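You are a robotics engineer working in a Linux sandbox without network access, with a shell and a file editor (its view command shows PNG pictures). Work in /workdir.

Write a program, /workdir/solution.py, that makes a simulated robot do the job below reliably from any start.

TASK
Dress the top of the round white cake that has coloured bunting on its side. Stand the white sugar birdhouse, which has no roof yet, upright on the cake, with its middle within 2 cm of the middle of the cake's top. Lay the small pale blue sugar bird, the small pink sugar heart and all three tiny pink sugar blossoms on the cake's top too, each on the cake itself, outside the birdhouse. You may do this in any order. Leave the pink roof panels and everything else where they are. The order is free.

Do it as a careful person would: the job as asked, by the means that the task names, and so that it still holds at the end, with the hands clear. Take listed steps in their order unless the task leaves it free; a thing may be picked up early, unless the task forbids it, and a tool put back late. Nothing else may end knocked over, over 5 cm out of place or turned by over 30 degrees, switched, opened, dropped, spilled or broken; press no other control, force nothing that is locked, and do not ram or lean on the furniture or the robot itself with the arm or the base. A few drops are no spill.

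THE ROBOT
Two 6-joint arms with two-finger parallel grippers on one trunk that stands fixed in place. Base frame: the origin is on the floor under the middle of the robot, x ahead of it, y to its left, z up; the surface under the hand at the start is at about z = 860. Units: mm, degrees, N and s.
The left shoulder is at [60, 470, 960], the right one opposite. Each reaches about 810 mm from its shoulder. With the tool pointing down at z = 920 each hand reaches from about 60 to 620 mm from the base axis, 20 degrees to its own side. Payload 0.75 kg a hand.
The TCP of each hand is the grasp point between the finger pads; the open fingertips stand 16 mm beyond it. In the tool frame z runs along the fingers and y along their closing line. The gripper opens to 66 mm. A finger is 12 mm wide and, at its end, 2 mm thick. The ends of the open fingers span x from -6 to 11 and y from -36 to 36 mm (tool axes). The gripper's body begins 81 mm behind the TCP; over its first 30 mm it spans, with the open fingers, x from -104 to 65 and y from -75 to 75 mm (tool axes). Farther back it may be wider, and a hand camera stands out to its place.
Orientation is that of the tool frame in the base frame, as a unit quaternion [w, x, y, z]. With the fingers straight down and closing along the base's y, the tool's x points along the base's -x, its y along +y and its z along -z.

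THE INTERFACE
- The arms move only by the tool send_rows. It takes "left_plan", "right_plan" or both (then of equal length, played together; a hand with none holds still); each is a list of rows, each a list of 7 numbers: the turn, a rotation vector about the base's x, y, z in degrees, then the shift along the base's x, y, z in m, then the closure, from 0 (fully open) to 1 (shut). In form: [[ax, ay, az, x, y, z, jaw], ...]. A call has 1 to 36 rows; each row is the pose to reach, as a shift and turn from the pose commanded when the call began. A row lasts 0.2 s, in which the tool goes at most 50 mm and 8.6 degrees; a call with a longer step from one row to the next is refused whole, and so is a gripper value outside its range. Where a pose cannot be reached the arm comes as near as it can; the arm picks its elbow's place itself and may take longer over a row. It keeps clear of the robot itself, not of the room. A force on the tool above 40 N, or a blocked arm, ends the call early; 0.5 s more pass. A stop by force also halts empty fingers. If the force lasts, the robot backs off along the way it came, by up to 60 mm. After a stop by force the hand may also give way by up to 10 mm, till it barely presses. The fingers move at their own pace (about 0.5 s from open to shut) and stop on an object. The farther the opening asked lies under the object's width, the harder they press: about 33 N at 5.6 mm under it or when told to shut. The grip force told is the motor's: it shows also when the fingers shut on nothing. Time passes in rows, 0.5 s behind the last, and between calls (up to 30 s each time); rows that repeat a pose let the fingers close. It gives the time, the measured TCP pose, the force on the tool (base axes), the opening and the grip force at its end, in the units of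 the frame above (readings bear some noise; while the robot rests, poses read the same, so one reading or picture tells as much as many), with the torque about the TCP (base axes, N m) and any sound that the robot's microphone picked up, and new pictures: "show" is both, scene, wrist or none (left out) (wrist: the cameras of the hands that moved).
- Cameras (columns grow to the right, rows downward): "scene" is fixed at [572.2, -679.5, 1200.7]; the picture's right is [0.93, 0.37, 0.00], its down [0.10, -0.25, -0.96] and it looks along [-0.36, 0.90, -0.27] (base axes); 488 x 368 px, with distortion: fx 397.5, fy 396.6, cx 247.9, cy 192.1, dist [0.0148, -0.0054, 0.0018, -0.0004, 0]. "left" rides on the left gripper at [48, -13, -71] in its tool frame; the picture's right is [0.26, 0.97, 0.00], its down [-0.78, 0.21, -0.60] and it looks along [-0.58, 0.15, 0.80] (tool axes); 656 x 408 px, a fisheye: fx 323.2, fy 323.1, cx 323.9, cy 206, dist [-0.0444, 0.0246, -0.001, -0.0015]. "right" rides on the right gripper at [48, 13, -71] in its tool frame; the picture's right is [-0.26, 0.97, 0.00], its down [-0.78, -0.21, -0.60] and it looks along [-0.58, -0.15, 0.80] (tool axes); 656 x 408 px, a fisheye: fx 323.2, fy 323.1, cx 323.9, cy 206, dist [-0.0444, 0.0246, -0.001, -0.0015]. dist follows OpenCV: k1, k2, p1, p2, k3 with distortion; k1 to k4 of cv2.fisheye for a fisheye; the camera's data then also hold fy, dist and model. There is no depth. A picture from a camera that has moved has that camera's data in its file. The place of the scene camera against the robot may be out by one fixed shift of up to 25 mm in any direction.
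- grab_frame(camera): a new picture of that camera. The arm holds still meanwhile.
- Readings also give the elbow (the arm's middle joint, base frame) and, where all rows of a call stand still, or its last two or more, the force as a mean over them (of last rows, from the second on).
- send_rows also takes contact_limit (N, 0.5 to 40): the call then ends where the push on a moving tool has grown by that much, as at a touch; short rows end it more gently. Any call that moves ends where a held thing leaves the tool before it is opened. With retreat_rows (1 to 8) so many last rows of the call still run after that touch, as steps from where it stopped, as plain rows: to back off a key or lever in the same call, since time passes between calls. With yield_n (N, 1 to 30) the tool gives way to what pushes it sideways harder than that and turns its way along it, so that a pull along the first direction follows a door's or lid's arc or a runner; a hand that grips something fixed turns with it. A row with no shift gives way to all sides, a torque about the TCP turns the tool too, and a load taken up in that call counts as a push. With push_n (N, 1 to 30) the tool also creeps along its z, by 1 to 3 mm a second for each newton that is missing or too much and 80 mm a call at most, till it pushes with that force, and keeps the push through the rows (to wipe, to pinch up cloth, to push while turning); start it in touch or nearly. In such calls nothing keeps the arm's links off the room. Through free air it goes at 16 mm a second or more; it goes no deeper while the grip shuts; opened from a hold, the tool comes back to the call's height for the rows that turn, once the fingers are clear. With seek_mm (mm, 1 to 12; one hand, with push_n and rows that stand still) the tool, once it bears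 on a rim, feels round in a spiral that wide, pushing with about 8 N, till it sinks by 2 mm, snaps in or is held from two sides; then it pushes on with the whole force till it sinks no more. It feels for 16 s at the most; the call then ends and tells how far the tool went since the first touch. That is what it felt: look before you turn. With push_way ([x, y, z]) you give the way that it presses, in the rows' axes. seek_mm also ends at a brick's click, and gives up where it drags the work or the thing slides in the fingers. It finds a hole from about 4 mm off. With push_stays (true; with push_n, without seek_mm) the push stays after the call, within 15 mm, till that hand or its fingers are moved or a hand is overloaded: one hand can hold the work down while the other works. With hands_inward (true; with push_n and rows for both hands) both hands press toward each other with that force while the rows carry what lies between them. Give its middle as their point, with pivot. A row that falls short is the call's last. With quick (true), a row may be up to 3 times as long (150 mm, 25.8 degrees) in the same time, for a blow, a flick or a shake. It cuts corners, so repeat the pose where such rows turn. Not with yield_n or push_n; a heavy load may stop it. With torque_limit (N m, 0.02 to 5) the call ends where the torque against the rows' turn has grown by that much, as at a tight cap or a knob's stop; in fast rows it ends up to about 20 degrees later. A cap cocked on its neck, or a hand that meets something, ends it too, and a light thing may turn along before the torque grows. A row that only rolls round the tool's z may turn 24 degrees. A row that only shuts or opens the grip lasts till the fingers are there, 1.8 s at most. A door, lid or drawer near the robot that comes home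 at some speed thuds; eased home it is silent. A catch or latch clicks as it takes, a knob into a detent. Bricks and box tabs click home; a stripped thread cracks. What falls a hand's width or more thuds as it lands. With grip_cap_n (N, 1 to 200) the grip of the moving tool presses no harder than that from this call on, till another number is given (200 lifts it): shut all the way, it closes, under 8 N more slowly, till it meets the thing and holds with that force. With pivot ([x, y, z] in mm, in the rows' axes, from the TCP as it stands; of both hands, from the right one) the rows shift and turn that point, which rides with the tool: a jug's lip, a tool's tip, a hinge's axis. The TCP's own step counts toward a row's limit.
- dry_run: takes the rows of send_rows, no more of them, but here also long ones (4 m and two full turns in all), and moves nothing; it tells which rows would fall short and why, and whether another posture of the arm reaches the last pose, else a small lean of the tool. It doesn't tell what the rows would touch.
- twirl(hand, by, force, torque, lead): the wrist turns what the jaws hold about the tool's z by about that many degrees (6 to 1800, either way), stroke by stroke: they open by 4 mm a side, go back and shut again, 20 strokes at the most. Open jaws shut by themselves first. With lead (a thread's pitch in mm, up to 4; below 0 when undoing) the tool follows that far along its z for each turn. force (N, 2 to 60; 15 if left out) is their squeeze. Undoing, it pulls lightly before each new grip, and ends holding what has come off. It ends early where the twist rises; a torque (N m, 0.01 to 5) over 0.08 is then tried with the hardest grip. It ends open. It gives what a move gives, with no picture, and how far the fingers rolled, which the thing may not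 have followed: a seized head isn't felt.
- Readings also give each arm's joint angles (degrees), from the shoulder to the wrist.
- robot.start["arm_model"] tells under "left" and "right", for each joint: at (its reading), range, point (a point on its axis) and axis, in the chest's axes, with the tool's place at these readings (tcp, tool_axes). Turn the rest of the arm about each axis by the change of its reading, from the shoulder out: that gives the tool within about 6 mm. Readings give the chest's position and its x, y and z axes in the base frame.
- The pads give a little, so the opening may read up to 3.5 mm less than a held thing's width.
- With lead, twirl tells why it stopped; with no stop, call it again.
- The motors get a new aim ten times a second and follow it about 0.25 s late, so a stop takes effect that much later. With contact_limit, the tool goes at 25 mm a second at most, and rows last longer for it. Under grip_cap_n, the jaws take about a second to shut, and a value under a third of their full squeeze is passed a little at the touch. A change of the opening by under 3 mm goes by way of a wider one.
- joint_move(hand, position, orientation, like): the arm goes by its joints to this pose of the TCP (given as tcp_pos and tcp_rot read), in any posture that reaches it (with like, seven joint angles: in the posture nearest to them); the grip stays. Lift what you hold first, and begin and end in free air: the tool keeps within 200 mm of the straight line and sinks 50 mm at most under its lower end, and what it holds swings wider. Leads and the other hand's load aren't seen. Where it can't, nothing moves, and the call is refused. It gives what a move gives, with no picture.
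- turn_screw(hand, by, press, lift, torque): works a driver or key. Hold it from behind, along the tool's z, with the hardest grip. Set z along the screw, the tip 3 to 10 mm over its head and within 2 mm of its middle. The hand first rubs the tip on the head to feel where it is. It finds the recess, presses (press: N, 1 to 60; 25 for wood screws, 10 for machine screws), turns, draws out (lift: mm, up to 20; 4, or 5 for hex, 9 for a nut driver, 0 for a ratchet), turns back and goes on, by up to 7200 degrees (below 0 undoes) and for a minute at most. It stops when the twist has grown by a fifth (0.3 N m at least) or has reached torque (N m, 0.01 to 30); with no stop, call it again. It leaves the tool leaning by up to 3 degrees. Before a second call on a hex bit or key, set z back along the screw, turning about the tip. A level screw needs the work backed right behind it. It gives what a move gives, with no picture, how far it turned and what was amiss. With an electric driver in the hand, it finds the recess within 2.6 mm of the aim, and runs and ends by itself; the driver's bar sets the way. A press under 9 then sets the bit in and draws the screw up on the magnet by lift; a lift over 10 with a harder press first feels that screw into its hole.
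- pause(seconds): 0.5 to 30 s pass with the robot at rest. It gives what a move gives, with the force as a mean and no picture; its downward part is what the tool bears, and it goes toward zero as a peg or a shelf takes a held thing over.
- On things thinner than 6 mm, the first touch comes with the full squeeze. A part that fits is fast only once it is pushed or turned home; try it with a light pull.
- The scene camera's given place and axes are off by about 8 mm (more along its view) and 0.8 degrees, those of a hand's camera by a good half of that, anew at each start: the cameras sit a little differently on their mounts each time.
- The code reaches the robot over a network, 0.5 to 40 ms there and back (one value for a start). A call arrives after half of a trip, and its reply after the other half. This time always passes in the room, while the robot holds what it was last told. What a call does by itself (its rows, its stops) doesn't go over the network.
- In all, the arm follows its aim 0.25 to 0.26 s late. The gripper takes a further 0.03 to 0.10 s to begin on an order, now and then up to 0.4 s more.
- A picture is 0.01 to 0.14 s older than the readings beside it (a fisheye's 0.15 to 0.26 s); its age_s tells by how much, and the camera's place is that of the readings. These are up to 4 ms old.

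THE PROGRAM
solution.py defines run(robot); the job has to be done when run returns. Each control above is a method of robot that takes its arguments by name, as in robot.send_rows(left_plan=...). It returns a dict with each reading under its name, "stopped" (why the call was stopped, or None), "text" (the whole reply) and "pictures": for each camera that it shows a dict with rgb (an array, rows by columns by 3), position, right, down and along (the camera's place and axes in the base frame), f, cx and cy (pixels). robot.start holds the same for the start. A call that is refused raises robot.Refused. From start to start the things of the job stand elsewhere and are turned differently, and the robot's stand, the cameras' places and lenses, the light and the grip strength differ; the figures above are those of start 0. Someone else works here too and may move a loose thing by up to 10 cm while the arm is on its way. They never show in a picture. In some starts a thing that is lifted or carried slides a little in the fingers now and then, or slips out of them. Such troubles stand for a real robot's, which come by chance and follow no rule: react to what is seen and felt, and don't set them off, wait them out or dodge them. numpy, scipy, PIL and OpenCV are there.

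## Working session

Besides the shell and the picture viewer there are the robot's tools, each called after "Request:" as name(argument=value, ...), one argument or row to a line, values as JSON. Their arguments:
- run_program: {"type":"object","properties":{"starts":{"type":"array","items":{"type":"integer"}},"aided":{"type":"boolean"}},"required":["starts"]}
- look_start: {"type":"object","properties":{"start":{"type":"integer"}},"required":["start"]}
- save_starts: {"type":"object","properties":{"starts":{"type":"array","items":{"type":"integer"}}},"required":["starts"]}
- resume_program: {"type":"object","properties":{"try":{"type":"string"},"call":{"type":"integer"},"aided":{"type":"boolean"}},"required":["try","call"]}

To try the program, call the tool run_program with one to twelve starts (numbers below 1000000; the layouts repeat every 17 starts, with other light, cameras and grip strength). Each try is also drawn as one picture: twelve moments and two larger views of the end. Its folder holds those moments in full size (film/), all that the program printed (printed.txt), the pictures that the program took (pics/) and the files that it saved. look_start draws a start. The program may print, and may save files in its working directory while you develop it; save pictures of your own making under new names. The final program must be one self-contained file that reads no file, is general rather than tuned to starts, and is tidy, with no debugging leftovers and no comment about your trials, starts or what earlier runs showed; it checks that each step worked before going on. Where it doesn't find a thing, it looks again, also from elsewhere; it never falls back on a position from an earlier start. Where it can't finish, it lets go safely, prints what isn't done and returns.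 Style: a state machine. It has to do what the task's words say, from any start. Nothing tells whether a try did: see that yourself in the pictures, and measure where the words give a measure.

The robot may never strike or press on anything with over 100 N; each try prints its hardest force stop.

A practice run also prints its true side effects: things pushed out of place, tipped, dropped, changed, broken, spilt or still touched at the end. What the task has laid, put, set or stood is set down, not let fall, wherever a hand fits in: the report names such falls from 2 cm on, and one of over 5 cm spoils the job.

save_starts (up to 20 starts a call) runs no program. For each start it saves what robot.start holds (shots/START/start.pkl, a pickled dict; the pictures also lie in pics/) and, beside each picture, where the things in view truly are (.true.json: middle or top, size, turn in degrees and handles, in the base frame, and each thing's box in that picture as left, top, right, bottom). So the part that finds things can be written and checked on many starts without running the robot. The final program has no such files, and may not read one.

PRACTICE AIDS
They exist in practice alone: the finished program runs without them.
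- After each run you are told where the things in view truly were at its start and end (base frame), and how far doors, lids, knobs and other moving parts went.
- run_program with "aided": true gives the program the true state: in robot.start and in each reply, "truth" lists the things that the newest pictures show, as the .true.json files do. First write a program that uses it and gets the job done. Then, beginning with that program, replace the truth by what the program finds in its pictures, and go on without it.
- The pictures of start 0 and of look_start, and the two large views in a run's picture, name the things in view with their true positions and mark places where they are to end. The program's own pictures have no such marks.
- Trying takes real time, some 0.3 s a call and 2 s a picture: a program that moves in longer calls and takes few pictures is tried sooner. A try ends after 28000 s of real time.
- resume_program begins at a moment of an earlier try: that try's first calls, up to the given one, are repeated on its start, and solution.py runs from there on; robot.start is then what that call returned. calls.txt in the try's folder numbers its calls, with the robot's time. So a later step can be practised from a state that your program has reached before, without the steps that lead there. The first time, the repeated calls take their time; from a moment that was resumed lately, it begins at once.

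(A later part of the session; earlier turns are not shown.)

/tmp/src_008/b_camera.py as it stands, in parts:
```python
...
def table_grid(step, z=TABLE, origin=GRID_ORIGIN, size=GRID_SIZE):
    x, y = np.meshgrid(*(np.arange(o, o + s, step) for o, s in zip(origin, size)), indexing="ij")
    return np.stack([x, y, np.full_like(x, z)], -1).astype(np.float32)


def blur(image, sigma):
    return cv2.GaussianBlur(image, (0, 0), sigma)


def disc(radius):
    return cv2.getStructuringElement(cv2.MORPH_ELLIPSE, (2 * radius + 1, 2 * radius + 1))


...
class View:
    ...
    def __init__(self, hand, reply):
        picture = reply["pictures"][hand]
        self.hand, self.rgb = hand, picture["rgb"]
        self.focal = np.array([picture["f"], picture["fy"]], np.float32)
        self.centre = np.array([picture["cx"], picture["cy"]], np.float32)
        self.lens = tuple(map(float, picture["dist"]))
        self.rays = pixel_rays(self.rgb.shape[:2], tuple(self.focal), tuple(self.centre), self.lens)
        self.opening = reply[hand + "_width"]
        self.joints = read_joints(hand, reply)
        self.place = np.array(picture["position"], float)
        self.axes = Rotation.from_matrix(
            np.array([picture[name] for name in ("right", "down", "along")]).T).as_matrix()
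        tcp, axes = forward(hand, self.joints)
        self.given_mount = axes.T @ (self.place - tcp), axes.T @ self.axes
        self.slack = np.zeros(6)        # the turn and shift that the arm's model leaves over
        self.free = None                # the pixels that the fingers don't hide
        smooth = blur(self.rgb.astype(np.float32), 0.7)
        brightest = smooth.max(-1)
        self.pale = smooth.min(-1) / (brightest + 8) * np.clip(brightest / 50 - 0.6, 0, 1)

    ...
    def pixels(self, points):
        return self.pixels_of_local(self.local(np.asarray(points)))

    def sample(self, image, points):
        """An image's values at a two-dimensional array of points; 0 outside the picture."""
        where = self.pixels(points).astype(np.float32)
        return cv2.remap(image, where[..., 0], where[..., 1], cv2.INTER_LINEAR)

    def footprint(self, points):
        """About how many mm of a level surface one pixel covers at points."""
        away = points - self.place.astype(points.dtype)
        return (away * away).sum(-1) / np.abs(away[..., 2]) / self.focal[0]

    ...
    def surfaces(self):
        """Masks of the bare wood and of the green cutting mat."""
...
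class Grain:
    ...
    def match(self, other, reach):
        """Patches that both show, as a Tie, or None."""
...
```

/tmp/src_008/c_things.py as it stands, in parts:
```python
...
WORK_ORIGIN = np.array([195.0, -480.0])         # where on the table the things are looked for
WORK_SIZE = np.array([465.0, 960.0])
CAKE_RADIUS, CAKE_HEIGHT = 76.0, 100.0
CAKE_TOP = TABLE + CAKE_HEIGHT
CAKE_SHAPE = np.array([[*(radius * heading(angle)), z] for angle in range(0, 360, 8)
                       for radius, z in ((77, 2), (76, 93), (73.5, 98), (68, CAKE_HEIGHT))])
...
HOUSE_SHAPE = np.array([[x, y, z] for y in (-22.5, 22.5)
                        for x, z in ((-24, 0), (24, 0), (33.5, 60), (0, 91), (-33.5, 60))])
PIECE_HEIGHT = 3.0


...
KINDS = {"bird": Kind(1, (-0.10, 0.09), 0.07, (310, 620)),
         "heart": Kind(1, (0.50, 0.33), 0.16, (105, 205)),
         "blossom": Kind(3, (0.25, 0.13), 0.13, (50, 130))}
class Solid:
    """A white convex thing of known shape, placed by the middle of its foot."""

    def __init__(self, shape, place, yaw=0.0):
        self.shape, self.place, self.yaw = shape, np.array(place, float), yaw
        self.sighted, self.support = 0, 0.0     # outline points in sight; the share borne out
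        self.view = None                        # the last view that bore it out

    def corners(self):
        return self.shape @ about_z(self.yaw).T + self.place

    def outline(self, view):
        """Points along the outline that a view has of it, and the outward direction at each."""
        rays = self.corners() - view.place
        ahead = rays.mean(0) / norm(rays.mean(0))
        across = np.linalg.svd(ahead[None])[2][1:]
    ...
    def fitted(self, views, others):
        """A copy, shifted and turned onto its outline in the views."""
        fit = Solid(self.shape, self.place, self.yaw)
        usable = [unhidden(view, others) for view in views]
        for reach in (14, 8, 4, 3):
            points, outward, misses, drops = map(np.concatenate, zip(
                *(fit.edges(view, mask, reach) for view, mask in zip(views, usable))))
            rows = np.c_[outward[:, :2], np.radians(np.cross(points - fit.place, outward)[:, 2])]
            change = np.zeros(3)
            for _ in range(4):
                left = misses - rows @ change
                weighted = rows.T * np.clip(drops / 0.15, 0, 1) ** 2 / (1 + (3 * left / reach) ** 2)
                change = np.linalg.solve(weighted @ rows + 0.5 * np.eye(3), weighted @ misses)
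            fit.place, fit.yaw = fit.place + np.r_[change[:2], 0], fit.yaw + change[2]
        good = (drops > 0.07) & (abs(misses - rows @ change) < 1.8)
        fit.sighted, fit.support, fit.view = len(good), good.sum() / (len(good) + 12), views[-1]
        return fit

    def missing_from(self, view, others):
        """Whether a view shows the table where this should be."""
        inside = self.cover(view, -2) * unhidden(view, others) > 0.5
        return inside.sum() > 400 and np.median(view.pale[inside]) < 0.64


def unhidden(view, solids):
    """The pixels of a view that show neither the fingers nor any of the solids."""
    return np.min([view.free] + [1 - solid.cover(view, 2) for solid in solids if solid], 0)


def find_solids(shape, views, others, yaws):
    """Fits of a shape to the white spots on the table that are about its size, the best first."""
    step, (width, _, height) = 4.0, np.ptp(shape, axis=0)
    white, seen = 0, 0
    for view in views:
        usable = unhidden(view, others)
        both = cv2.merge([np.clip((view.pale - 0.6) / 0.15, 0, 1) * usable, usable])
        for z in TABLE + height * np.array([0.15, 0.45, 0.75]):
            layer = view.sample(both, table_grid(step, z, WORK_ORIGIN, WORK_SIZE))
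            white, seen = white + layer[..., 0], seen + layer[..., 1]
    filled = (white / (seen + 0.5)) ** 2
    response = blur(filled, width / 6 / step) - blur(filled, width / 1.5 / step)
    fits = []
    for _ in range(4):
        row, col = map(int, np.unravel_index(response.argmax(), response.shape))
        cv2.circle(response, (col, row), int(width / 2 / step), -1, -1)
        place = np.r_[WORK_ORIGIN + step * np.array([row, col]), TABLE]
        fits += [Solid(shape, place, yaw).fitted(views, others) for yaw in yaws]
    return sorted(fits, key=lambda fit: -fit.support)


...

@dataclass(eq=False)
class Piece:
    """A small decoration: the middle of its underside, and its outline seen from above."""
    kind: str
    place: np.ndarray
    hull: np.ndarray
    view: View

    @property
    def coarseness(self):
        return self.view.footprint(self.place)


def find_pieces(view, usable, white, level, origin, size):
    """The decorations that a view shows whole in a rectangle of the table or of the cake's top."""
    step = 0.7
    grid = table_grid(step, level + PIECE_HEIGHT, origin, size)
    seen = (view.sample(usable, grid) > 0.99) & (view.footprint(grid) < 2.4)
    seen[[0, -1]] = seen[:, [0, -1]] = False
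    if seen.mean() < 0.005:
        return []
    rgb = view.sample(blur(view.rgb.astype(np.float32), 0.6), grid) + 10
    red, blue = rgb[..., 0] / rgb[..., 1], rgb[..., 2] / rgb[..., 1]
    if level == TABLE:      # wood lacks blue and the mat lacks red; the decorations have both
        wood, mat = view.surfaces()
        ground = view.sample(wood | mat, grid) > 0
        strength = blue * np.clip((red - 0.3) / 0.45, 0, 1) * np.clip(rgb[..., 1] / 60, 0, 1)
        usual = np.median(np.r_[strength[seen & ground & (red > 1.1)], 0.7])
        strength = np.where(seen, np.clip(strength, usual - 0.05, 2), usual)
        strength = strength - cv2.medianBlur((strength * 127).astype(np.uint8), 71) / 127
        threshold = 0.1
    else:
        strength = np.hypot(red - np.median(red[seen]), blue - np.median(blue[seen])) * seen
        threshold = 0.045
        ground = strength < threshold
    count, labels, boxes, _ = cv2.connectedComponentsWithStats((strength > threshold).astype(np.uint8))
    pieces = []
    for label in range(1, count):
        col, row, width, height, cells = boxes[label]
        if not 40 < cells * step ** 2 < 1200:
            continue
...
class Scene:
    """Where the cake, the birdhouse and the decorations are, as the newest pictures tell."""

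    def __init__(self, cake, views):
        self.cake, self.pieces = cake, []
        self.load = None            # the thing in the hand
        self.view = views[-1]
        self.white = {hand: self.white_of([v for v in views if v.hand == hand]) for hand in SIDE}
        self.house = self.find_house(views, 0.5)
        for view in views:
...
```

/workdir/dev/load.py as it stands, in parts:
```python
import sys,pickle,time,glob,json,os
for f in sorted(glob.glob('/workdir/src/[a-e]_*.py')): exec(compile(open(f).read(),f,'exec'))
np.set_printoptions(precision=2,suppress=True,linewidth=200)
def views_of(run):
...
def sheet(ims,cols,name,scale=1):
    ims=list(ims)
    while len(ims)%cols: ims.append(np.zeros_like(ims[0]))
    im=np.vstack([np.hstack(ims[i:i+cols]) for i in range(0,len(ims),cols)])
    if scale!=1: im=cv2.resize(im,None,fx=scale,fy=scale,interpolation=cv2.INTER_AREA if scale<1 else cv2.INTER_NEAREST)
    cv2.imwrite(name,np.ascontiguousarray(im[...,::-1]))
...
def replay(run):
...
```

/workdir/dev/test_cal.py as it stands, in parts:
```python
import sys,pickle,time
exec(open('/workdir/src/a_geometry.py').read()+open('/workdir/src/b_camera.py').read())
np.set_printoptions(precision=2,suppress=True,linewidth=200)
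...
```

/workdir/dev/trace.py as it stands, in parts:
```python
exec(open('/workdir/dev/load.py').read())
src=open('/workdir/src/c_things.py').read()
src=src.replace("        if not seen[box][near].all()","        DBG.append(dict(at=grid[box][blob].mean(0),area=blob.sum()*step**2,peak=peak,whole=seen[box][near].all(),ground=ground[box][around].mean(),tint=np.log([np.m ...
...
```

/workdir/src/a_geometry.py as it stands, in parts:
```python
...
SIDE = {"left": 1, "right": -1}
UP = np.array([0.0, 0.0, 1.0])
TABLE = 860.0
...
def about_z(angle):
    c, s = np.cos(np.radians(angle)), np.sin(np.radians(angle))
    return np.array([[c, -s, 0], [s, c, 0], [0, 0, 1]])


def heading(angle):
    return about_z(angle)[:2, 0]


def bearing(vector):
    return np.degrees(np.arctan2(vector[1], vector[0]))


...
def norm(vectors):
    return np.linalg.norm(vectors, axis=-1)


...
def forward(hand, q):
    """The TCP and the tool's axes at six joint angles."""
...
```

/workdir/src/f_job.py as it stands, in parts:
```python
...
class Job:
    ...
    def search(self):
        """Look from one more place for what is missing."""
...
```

```bash
cd /workdir && python - <<'E'
exec(open('/workdir/dev/load.py').read())
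rows=[]
for s in (1,3,4,7,8,9,10,11,12,13,15,16):
    L=pickle.load(open(f'runs/009_start{s}/log.pkl','rb'))
    for i,(n,k,o) in enumerate(L):
        if k.get('grip_cap_n')==8:
            h='left' if 'left_plan' in k else 'right'
            F=[L[j][2][h+'_wrist_force'][2] for j in range(i-7,i+1)]
            z=[L[j][2][h+'_tcp_pos'][2] for j in (i-2,i-1,i)]
            nxt=L[i+1][2][h+'_width']
            rows.append((o[h+'_width']-nxt,s,h,np.array(F),np.round(np.diff(z),2),o[h+'_width'],nxt,o[h+'_grasp_force']))
rows.sort(key=lambda r:-r[0])
for r in rows[:12]+rows[30:42]: print(*r[1:])
E
```

```text
12 left [ 6.2  6.2  6.3 11.3 15.  16.   9.1 11.7] [0. 0.] 22.4 0.0 5.1
15 left [ 5.5  5.6  3.9  4.3  7.1 10.3  5.3  7.3] [0.  0.1] 20.3 0.0 5.7
15 left [ 4.6  5.1  4.3  6.2 10.5 11.3  9.8  7.2] [ 0.  -0.2] 18.0 0.1 6.4
7 left [ 4.9  5.6  6.9  7.3  9.5 12.7  9.7  5. ] [0.  0.3] 16.6 0.0 6.5
10 left [ 6.5  6.6  6.3  9.7 11.9 16.7 12.   5.5] [0.  0.1] 27.6 16.8 6.6
13 left [ 5.3  6.8  7.2  9.3 14.7 16.4 13.4  9.5] [0. 0.] 11.8 9.5 4.6
16 left [ 6.2  3.4  5.5  4.4  8.4 11.8  6.9  9.5] [0.1 0. ] 17.4 16.7 6.1
13 left [ 6.8  4.4  5.9  8.4  9.5 10.3  5.3  9.8] [0.  0.1] 14.1 13.5 5.6
11 left [ 6.2  6.   6.4 10.1 14.2 17.9 11.   8.3] [0. 0.] 17.3 16.8 8.1
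11 left [ 6.1  6.7  6.6  4.   9.6 10.8  8.   5.5] [0. 0.] 10.0 9.6 5.6
4 left [ 3.3 -0.2  2.7  3.7  5.4  7.3  8.1  4.6] [-0.1  0.1] 16.9 16.5 8.4
15 left [ 6.2  5.8  4.1  3.8  6.2 10.7  7.2  7.2] [ 0.  -0.2] 12.8 12.5 5.9
3 left [ 6.   6.8  5.9  9.1 14.3 17.8 13.4 10.3] [0.  0.1] 13.4 13.4 8.5
3 left [ 5.2  6.2  6.4  9.9 12.3 15.   9.5 13.7] [0. 0.] 9.8 9.8 10.2
3 right [ 5.7  4.3  5.6  8.6 11.6  6.8  3.4  6.3] [0. 0.] 9.5 9.5 9.0
3 right [ 5.5  5.2  5.3  6.7  8.6 13.2  8.7  5.7] [-0.1  0.1] 8.7 8.7 17.8
3 right [ 5.6  4.6  6.   8.5 10.4 12.   6.7  0.1] [0.  0.1] 9.5 9.5 9.9
4 left [ 6.2  6.2  5.3  8.8 13.4 20.4 12.9  9. ] [ 0.1 -0.1] 13.1 13.1 5.8
4 right [ 4.4  5.5  5.1  8.6  6.4 13.6  7.7  7.3] [0.  0.4] 8.6 8.6 13.0
4 right [ 7.1  5.8  6.8 11.   9.6 11.1  9.1  4. ] [0.  0.1] 9.4 9.4 15.5
7 left [6.9 5.8 4.6 0.8 3.1 4.4 0.5 1.6] [ 0.2 -0.2] 16.5 16.5 6.4
7 left [ 5.8  2.7  1.4  0.5  3.1  3.3  0.7 -0.4] [ 0.  -0.1] 9.2 9.2 12.0
7 right [ 5.7  6.   4.7  5.9  9.3 13.   6.4  7. ] [ 0.  -0.1] 9.8 9.8 9.6
7 right [4.9 5.1 1.1 4.2 5.  4.8 1.7 3.5] [-0.2 -0.5] 9.3 9.3 13.3
```

```bash
cd /workdir && python - <<'E'
p='src/b_camera.py';s=open(p).read()
s=s.replace("""        self.hand, self.rgb = hand, picture["rgb"]
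""","""        self.hand, self.rgb, self.clock = hand, picture["rgb"], reply["clock"]
""")
open(p,'w').write(s)

p='src/c_things.py';s=open(p).read()
s=s.replace('''    """A white convex thing of known shape, placed by the middle of its foot."""

    def __init__(self, shape, place, yaw=0.0):
        self.shape, self.place, self.yaw = shape, np.array(place, float), yaw
        self.sighted, self.support = 0, 0.0     # outline points in sight; the share borne out
        self.view = None                        # the last view that bore it out
''','''    """A white convex thing of known shape, placed by the middle of its foot."""

    def __init__(self, name, place, yaw=0.0):
        self.name, self.place, self.yaw = name, np.array(place, float), yaw
        self.sighted, self.support = 0, 0.0     # outline points in sight; the share borne out
        self.seen = 0.0                         # when a picture last showed it
''')
s=s.replace("return self.shape @ about_z(self.yaw).T + self.place","return SHAPES[self.name] @ about_z(self.yaw).T + self.place")
s=s.replace("fit = Solid(self.shape, self.place, self.yaw)","fit = Solid(self.name, self.place, self.yaw)")
s=s.replace("fit.sighted, fit.support, fit.view = len(good), good.sum() / (len(good) + 12), views[-1]",
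"fit.sighted, fit.support = len(good), good.sum() / (len(good) + 12)\n        fit.seen = views[-1].clock")
s=s.replace("PIECE_HEIGHT = 3.0\n",'SHAPES = {"cake": CAKE_SHAPE, "birdhouse": HOUSE_SHAPE}\nPIECE_HEIGHT = 3.0\n')
s=s.replace('''def find_solids(shape, views, others, yaws):
    """Fits of a shape to the white spots on the table that are about its size, the best first."""
    step, (width, _, height) = 4.0, np.ptp(shape, axis=0)''','''def find_solids(name, views, others, yaws):
    """Fits of a solid to the white spots on the table that are about its size, the best first."""
    step, (width, _, height) = 4.0, np.ptp(SHAPES[name], axis=0)''')
s=s.replace("fits += [Solid(shape, place, yaw)","fits += [Solid(name, place, yaw)")
i=s.index("@dataclass(eq=False)\nclass Piece")
s=s[:i]+'''@dataclass(eq=False)
class Piece:
    """A small decoration, placed by the middle of its underside."""
    name: str
    place: np.ndarray
    outline: np.ndarray     # seen from above, around its place
    flat: bool              # whether it has the area of one that lies flat
    coarseness: float       # mm to a pixel in the picture that gave its place
    seen: float             # when a picture last showed it

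    def hull(self):
        return self.place[:2] + self.outline


def find_pieces(view, usable, white, cake, level):
    """The decorations that a view shows whole, on the table or on the cake's top."""
    step = 0.7
    region = (WORK_ORIGIN, WORK_SIZE) if level == TABLE else (cake.place[:2] - 80, (160, 160))
    grid = table_grid(step, level + PIECE_HEIGHT, *region)
    seen = (view.sample(usable, grid) > 0.99) & (view.footprint(grid) < 2.4)
    seen[[0, -1]] = seen[:, [0, -1]] = False
    if seen.mean() < 0.005:
        return []
    rgb = view.sample(blur(view.rgb.astype(np.float32), 0.6), grid) + 10
    red, blue = rgb[..., 0] / rgb[..., 1], rgb[..., 2] / rgb[..., 1]
    if level == TABLE:      # wood lacks blue and the mat lacks red; the decorations have both
        wood, mat = view.surfaces()
        ground = view.sample(wood | mat, grid) > 0
        strength = blue * np.clip((red - 0.3) / 0.45, 0, 1) * np.clip(rgb[..., 1] / 60, 0, 1)
        usual = np.median(np.r_[strength[seen & ground & (red > 1.1)], 0.7])
        strength = np.where(seen, np.clip(strength, usual - 0.05, 2), usual)
        strength = strength - cv2.medianBlur((strength * 127).astype(np.uint8), 71) / 127
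        threshold, wall = 0.1, CAKE_RADIUS + 5
    else:
        strength = np.hypot(red - np.median(red[seen]), blue - np.median(blue[seen])) * seen
        threshold, wall = 0.045, 0
        ground = strength < threshold
    count, labels, boxes, _ = cv2.connectedComponentsWithStats(np.uint8(strength > threshold))
    pieces = []
    for label in range(1, count):
        col, row, width, height, cells = boxes[label]
        if not 20 < cells * step ** 2 < 1400:
            continue
        box = np.s_[max(row - 9, 0):row + height + 9, max(col - 9, 0):col + width + 9]
        blob = labels[box] == label
        peak = np.percentile(strength[box][blob], 80)
        blob &= strength[box] > 0.5 * peak
        near, far = (cv2.dilate(blob.astype(np.uint8), disc(radius)) > 0 for radius in (2, 9))
        open_ground = norm(grid[box][..., :2] - cake.place[:2]) > wall
        around = far & seen[box] & (labels[box] != label)
        if not seen[box][near & open_ground].all() or ground[box][around].sum() < 0.6 * around.sum():
            continue
        core = blob & (strength[box] > 0.85 * peak)
        tint = np.log([np.median(red[box][core]), np.median(blue[box][core])]) - white
        points = grid[box][blob][:, :2].copy()
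        place, area = np.r_[points.mean(0), level], len(points) * step ** 2
        outline = cv2.convexHull(points)[:, 0] - place[:2]
        STAT(view, place, tint, area, outline, peak)
        for name, kind in KINDS.items():
            least, most = kind.areas
            if norm(tint - kind.tint) < kind.tolerance and 0.3 * least < area < 1.8 * most:
                pieces.append(Piece(name, place, outline, least < area < most,
                                    view.footprint(place), view.clock))
    return pieces


def on_cake(thing):
    return thing is not None and thing.place[2] == CAKE_TOP


class Scene:
    """Where the cake, the birdhouse and the decorations are, as the newest pictures tell."""

    def __init__(self, cake, views):
        self.cake, self.pieces = cake, []
        self.load = None            # the thing in the hand
        self.laid = []              # what was set down on the cake: name, and offset from its middle
        self.clock = views[-1].clock
        self.white = {hand: self.white_of([v for v in views if v.hand == hand]) for hand in SIDE}
        self.house = self.find_house(views, 0.5)
        for view in views:
            self.notice_house(view)
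            self.notice_pieces(view)

    def white_of(self, views):
        """The tint that a camera gives to the cake's white top."""
        top = table_grid(4, CAKE_TOP, self.cake.place[:2] - 45, (90, 90))
        rgb = np.vstack([v.sample(v.rgb, top)[v.sample(v.free, top) > 0.99] for v in views]) + 10.0
        return np.median(np.log(rgb[:, ::2] / rgb[:, 1:2]), 0) if len(rgb) else np.zeros(2)

    def find_house(self, views, support):
        fits = find_solids("birdhouse", views, [self.cake], (0, 45, 90, 135))
        return next((fit for fit in fits if fit.support > support and fit.sighted > 75), None)

    def find_house_on_cake(self, view):
        top = self.cake.place + CAKE_HEIGHT * UP
        places = [top] + [top + np.r_[30 * heading(angle), 0] for angle in range(0, 360, 45)]
        fit = max((Solid("birdhouse", place, yaw).fitted([view], [self.cake])
                   for place in places for yaw in (0, 45, 90, 135)), key=lambda fit: fit.support)
        return fit if fit.support > 0.65 and norm(fit.place - top) < 60 else None

    def offset(self, thing):
        return thing.place[:2] - self.cake.place[:2]

    def records_of(self, thing):
        return [record for record in self.laid if on_cake(thing) and record[0] == thing.name
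                and norm(self.offset(thing) - record[1]) < 16]

    def lift(self, thing):
        for record in self.records_of(thing)[:1]:
            self.laid.remove(record)
        self.pieces = [piece for piece in self.pieces if piece is not thing]
        self.load = thing

    def release(self, place):
        self.load.place = place
        if on_cake(self.load):
            self.laid.append((self.load.name, tuple(self.offset(self.load))))
        self.load = None

    def lose(self):
        if self.load is self.house:
            self.house = None
        self.load = None

    def notice(self, view):
        self.clock = view.clock
        self.notice_cake(view)
        if self.load is None or self.load is not self.house:
            self.notice_house(view)
        self.notice_pieces(view)

    def notice_cake(self, view):
        fit = self.cake.fitted([view], [self.house])
        if fit.support < 0.45 and self.cake.missing_from(view, [self.house]):
            fit = find_solids("cake", [view], [self.house], (0,))[0]
        if fit.support > 0.5 and fit.sighted > 70:
            for thing in filter(on_cake, self.pieces + [self.house]):
                thing.place = thing.place + (fit.place - self.cake.place)
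            self.cake = fit

    def notice_house(self, view):
        if self.house:
            fit = self.house.fitted([view], [self.cake])
            STAT2(view, self.house, fit)
            if fit.support > 0.6 and fit.sighted > (25 if on_cake(fit) else 45):
                self.house = fit
            elif self.house.missing_from(view, [self.cake]):
                self.house = None
        self.house = self.house or self.find_house([view], 0.72) or self.find_house_on_cake(view)

    def notice_pieces(self, view):
        rim = self.cake.place + [[*(71 * heading(angle)), CAKE_HEIGHT] for angle in range(0, 360, 6)]
        top = cv2.fillPoly(np.zeros_like(view.free), [np.int32(np.round(view.pixels(rim)))], 1)
        in_front = [self.house] if self.house and self.house.place[2] > TABLE + 50 else []
        for level, usable in ((TABLE, unhidden(view, [self.cake, self.house])),
                              (CAKE_TOP, top * unhidden(view, in_front))):
            found = find_pieces(view, usable, self.white[view.hand], self.cake, level)
            for piece in [piece for piece in self.pieces if piece.place[2] == level]:
                twin = min((new for new in found if new.name == piece.name),
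                           key=lambda new: norm(new.place - piece.place), default=None)
                spot = piece.place + np.c_[1.6 * piece.outline, np.full(len(piece.outline), PIECE_HEIGHT)]
                if twin and norm(twin.place - piece.place) < 12:
                    if twin.coarseness > max(1.2 * twin.flat, piece.coarseness):
                        found.remove(twin)
                        piece.seen = view.clock
                    else:
                        self.pieces.remove(piece)
                elif view.sample(usable, spot[None]).min() > 0.99 and view.footprint(piece.place) < 1.8:
                    self.pieces.remove(piece)
            self.pieces += found
'''
open(p,'w').write(s)
p='dev/load.py';s=open(p).read()
s=s.replace("import sys,pickle,time,glob,json,os\n","import sys,pickle,time,glob,json,os\nSTAT=STAT2=DBG=lambda *a,**k:None\n")
open(p,'w').write(s)
E
cat > /tmp/stat.py <<'E'
exec(open('/workdir/dev/load.py').read())
run=sys.argv[1]
L,V,C=replay(run)
R=[];H=[]
def STAT(view,place,tint,area,outline,peak):
    w=[np.ptp(outline@heading(a)) for a in range(0,180,10)]
    R.append((run,V.index(view),*place,*tint,area,min(w),max(w),view.footprint(place),peak))
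def STAT2(view,old,fit):
    if on_cake(old): H.append((V.index(view),fit.place-S.cake.place,round(fit.yaw),fit.sighted,round(fit.support,2)))
cake=find_solids('cake',V[:10],[],(0,))[0]
S=Scene(cake,V[:10])
log=open(f'/workdir/runs/{run}/log.txt').read().splitlines()
import re
state={};cur=None
for l in log:
    if re.match(r'^[a-z_]+ ',l): cur=l.split()
    m=re.search(r'\[pic (\d+)',l)
    if m: state[int(m[1])]=cur
out=[]
for i,v in enumerate(V[10:],10):
    st=state[i]
    if st[1]=='birdhouse' and st[0]=='carry':
        S.load=S.house;tcp,ax=forward(v.hand,v.joints+C.offsets[v.hand]);S.house.place=tcp+ax@[5,0,16]-68*UP;S.house.yaw=bearing(ax[:,1])-90
    if st[1]=='birdhouse' and st[0]=='verify':
        S.release(np.r_[S.house.place[:2],CAKE_TOP])
    t=time.time();S.notice(v)
    odd=[(p.name,p.place.round().tolist()) for p in S.pieces if not p.flat]
    out.append((i,st[:2],len(S.pieces),odd,S.house is None,round(time.time()-t,1)))
pickle.dump((R,H,out),open(f'/tmp/stat_{run}.pkl','wb'))
E
time (for s in 1 3 4 7 8 9 10 11 12 13 15 16; do echo 009_start$s; done | OMP_NUM_THREADS=1 OPENBLAS_NUM_THREADS=1 xargs -P2 -n1 python /tmp/stat.py)
```

```text
real	4m39.282s
user	8m29.514s
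sys	0m17.225s
```

```bash
cd /workdir && cat > /tmp/st2.py <<'E'
import pickle,glob,numpy as np
np.set_printoptions(precision=2,suppress=True,linewidth=200)
R=[]
for f in sorted(glob.glob('/tmp/stat_009*.pkl')):
    r,H,out=pickle.load(open(f,'rb'));R+=r
    print(f[10:-4],'odd:',[(o[0],o[3]) for k,o in enumerate(out) if o[3] and (k==0 or o[3]!=out[k-1][3])][:6],'nohouse',[o[0] for o in out if o[4]],'maxt',max(o[5] for o in out))
    print('     ',[(h[0],h[1][:2].round().tolist(),h[2],h[3],float(h[4])) for h in H][:7])
A=np.array([r[2:] for r in R],float)
import cv2
im=np.full((900,1100,3),255,np.uint8)
def P(x,y): return int(300+x*900),int(650-y*900)
for x,y,z,t0,t1,area,w,l,fp,peak in A:
    c=(255,0,0) if 310<area<620 else (0,0,255) if 120<area<205 else (0,160,0) if 50<area<120 else (150,150,150)
    cv2.circle(im,P(t0,t1),3 if z>900 else 2,c,1 if z>900 else -1)
for (x,y),r in (((-.1,.09),.07),((.5,.33),.16),((.25,.13),.13)): cv2.circle(im,P(x,y),int(r*900),(0,0,0),1)
cv2.drawMarker(im,P(0,0),(0,0,0))
cv2.imwrite('/tmp/a.png',im)
for n,(c,r) in dict(bird=((-.1,.09),.07),heart=((.5,.33),.16),blossom=((.25,.13),.13)).items():
    for lev in (860,960):
        for lo,hi in ((0,.6),(.6,1.2),(1.2,2.5)):
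            m=(np.linalg.norm(A[:,3:5]-c,axis=1)<r)&(A[:,2]==lev)&(A[:,8]>lo)&(A[:,8]<=hi)
            if m.any(): print(n,lev,hi,m.sum(),'area',np.percentile(A[m,5],[0,3,50,97,100]).round(),'w',np.percentile(A[m,6],[3,50,97]).round(1),'l',np.percentile(A[m,7],[3,50,97]).round(1))
E
python /tmp/st2.py
```

```text
009_start1 odd: [] nohouse [] maxt 0.8
      [(36, [4.0, -1.0], 54, 50, 0.52), (37, [1.0, -2.0], 63, 25, 0.51), (38, [8.0, -1.0], 54, 43, 0.56), (39, [5.0, 1.0], 64, 28, 0.62)]
009_start10 odd: [] nohouse [] maxt 0.6
      [(69, [-2.0, 4.0], 56, 39, 0.76), (70, [-3.0, 4.0], 57, 3, 0.2), (71, [-2.0, 4.0], 56, 0, 0.0), (72, [-5.0, 1.0], 54, 46, 0.66), (73, [-0.0, 4.0], 55, 50, 0.74), (74, [7.0, 14.0], 58, 23, 0.49), (75, [-1.0, 4.0], 56, 26, 0.42)]
009_start11 odd: [] nohouse [] maxt 0.6
      [(33, [-2.0, 1.0], 55, 9, 0.43), (34, [-5.0, 1.0], 55, 23, 0.63), (35, [-3.0, -3.0], 56, 39, 0.76), (36, [-1.0, -0.0], 58, 35, 0.68)]
009_start12 odd: [] nohouse [] maxt 0.6
      [(39, [-2.0, -1.0], 55, 7, 0.37), (40, [-0.0, 1.0], 57, 53, 0.82), (41, [7.0, -5.0], 53, 46, 0.48), (42, [1.0, -1.0], 59, 35, 0.72)]
009_start13 odd: [] nohouse [35, 36, 37] maxt 3.6
      [(32, [-2.0, -8.0], 51, 3, 0.13), (33, [-4.0, 2.0], 54, 39, 0.76), (34, [-4.0, 2.0], 54, 0, 0.0), (35, [-4.0, 2.0], 54, 0, 0.0), (39, [1.0, 0.0], 57, 44, 0.75)]
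009_start15 odd: [(38, [('blossom', [296.0, 12.0, 960.0])])] nohouse [] maxt 0.8
      [(45, [-3.0, 2.0], 59, 29, 0.71), (46, [-2.0, 4.0], 63, 24, 0.67), (47, [10.0, -0.0], 56, 44, 0.39), (48, [1.0, 3.0], 63, 39, 0.73)]
009_start16 odd: [] nohouse [] maxt 0.8
      [(33, [-2.0, 1.0], 56, 24, 0.67), (34, [-3.0, -1.0], 56, 23, 0.6), (35, [7.0, -4.0], 49, 46, 0.5), (36, [-1.0, 0.0], 58, 39, 0.73)]
009_start3 odd: [] nohouse [] maxt 0.8
      [(36, [2.0, -4.0], 52, 46, 0.5), (37, [-10.0, -11.0], 63, 20, 0.5), (38, [2.0, 4.0], 57, 21, 0.52), (39, [4.0, 2.0], 60, 9, 0.0), (40, [2.0, -2.0], 57, 11, 0.39), (41, [-0.0, 2.0], 63, 26, 0.61), (42, [4.0, 2.0], 61, 41, 0.7)]
009_start4 odd: [] nohouse [] maxt 0.7
      [(36, [-1.0, 1.0], 56, 38, 0.76), (37, [-2.0, -0.0], 57, 24, 0.61), (38, [0.0, -2.0], 57, 42, 0.78), (39, [-13.0, -15.0], 62, 32, 0.39), (40, [0.0, -2.0], 57, 19, 0.0), (41, [1.0, -2.0], 57, 4, 0.12), (42, [-4.0, 5.0], 55, 32, 0.45)]
009_start7 odd: [] nohouse [32, 33, 34, 38, 39] maxt 3.4
      [(32, [0.0, 3.0], 56, 38, 0.02), (36, [-8.0, -2.0], 52, 22, 0.65), (37, [-7.0, -5.0], 49, 0, 0.0), (38, [-8.0, -5.0], 50, 2, 0.14), (41, [-10.0, -13.0], 52, 57, 0.42), (42, [-6.0, -4.0], 50, 27, 0.15), (43, [-6.0, -4.0], 49, 5, 0.0)]
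009_start8 odd: [] nohouse [] maxt 0.6
      [(36, [-1.0, 1.0], 57, 43, 0.78), (37, [-2.0, -1.0], 57, 24, 0.53), (38, [4.0, -3.0], 51, 45, 0.63), (39, [3.0, -1.0], 58, 47, 0.78)]
009_start9 odd: [] nohouse [] maxt 0.7
      [(33, [2.0, 1.0], 71, 34, 0.74), (34, [1.0, 3.0], 72, 43, 0.73), (35, [8.0, -1.0], 69, 43, 0.33), (36, [3.0, 0.0], 72, 45, 0.72), (37, [5.0, -1.0], 74, 24, 0.64), (38, [1.0, 3.0], 72, 22, 0.56)]
bird 860 0.6 17 area [423. 425. 436. 460. 463.] w [18.4 19.2 20.1] l [30.4 30.8 31.4]
bird 860 1.2 52 area [425. 428. 447. 483. 490.] w [18.2 19.3 20.2] l [29.4 30.2 31.4]
bird 860 2.5 32 area [429. 457. 486. 537. 544.] w [18.5 20.1 22. ] l [30.1 30.9 32. ]
bird 960 0.6 32 area [381. 392. 409. 423. 443.] w [18.  18.3 19.1] l [29.2 30.  31. ]
bird 960 1.2 46 area [390. 397. 418. 434. 435.] w [17.9 18.4 19.3] l [29.  30.1 30.9]
bird 960 2.5 1 area [451. 451. 451. 451. 451.] w [18. 18. 18.] l [31.6 31.6 31.6]
heart 860 0.6 13 area [147. 148. 152. 156. 158.] w [12.6 13.2 13.5] l [16.  16.4 17. ]
heart 860 1.2 43 area [141. 141. 147. 155. 158.] w [11.9 12.4 12.9] l [15.5 16.  16.8]
heart 860 2.5 21 area [147. 149. 159. 176. 194.] w [11.7 12.5 14.2] l [15.3 16.2 17.5]
heart 960 0.6 34 area [138. 138. 143. 159. 195.] w [12.2 12.6 14. ] l [15.7 16.  16.9]
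heart 960 1.2 62 area [127. 133. 142. 162. 171.] w [11.6 12.4 13.9] l [15.1 16.  17.3]
heart 960 2.5 10 area [137. 137. 152. 178. 181.] w [11.1 11.9 12.6] l [15.4 17.2 19.2]
blossom 860 0.6 45 area [ 82.  83.  85.  92. 101.] w [ 9.8  9.8 10.4] l [10.7 10.9 11.4]
blossom 860 1.2 139 area [ 81.  82.  89.  98. 109.] w [ 9.8  9.8 10.5] l [10.5 10.9 11.6]
blossom 860 2.5 119 area [ 87.  90. 102. 117. 122.] w [ 9.7 10.3 10.9] l [10.9 11.9 13.3]
blossom 960 0.6 62 area [69. 69. 73. 78. 80.] w [9.1 9.8 9.9] l [10.1 10.6 11.3]
blossom 960 1.2 138 area [71. 72. 76. 85. 93.] w [9.1 9.8 9.8] l [10.3 10.6 11.4]
blossom 960 2.5 30 area [ 73.  77.  86. 116. 171.] w [ 9.1  9.7 10.4] l [10.6 11.5 14.2]
```

View /tmp/a.png

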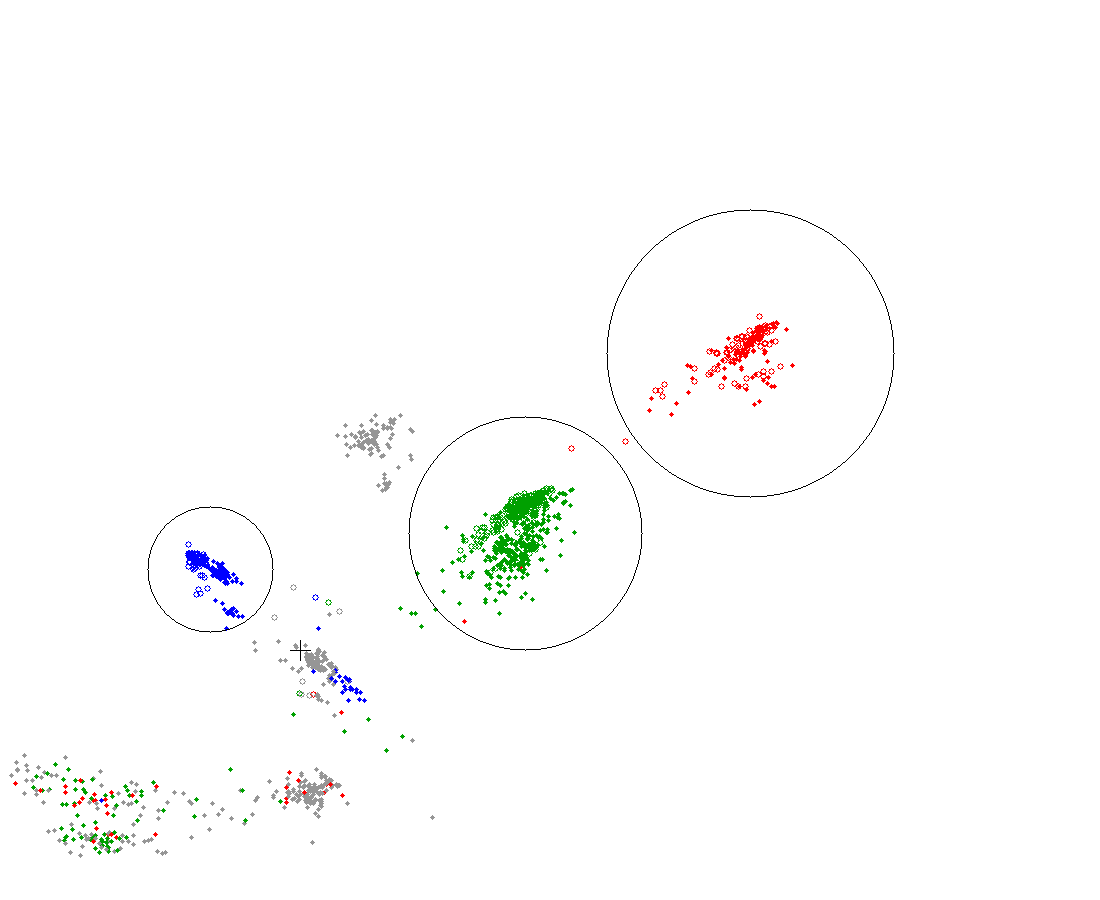

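```bash
cd /workdir && cat > /tmp/h2.py <<'E'
exec(open('/workdir/dev/load.py').read())
ims=[]
for s,idx,off,yaw in ((7,(32,36,41,45),(-5,-4),55),(13,(32,35,36,37),(-2,0),54),(3,(36,37,38,39),(3,4),61)):
    L,V,C=replay(f'009_start{s}')
    cake=find_solids('cake',V[:10],[],(0,))[0]
    for i in idx:
        v=V[i];h=Solid('birdhouse',cake.place+[*off,100],yaw)
        c=cake.fitted([v],[h])
        if c.support<0.5 or c.sighted<70: c=cake
        h=Solid('birdhouse',c.place+[*off,100],yaw)
        f=h.fitted([v],[c]);im=v.rgb.copy()
        for so,col in ((h,(0,255,0)),(f,(255,0,0)),(c,(0,0,255))):
            for p in v.pixels(so.outline(v)[0]): cv2.circle(im,tuple(p.astype(int).tolist()),1,col,-1)
        cv2.putText(im,f'{s}/{i} {f.sighted} {f.support:.2f} {h.missing_from(v,[c])}',(5,395),0,0.8,(255,255,0),2);ims.append(im)
sheet(ims,4,'/tmp/a.png',0.72)
E
python /tmp/h2.py
```

```text
(no output)
```

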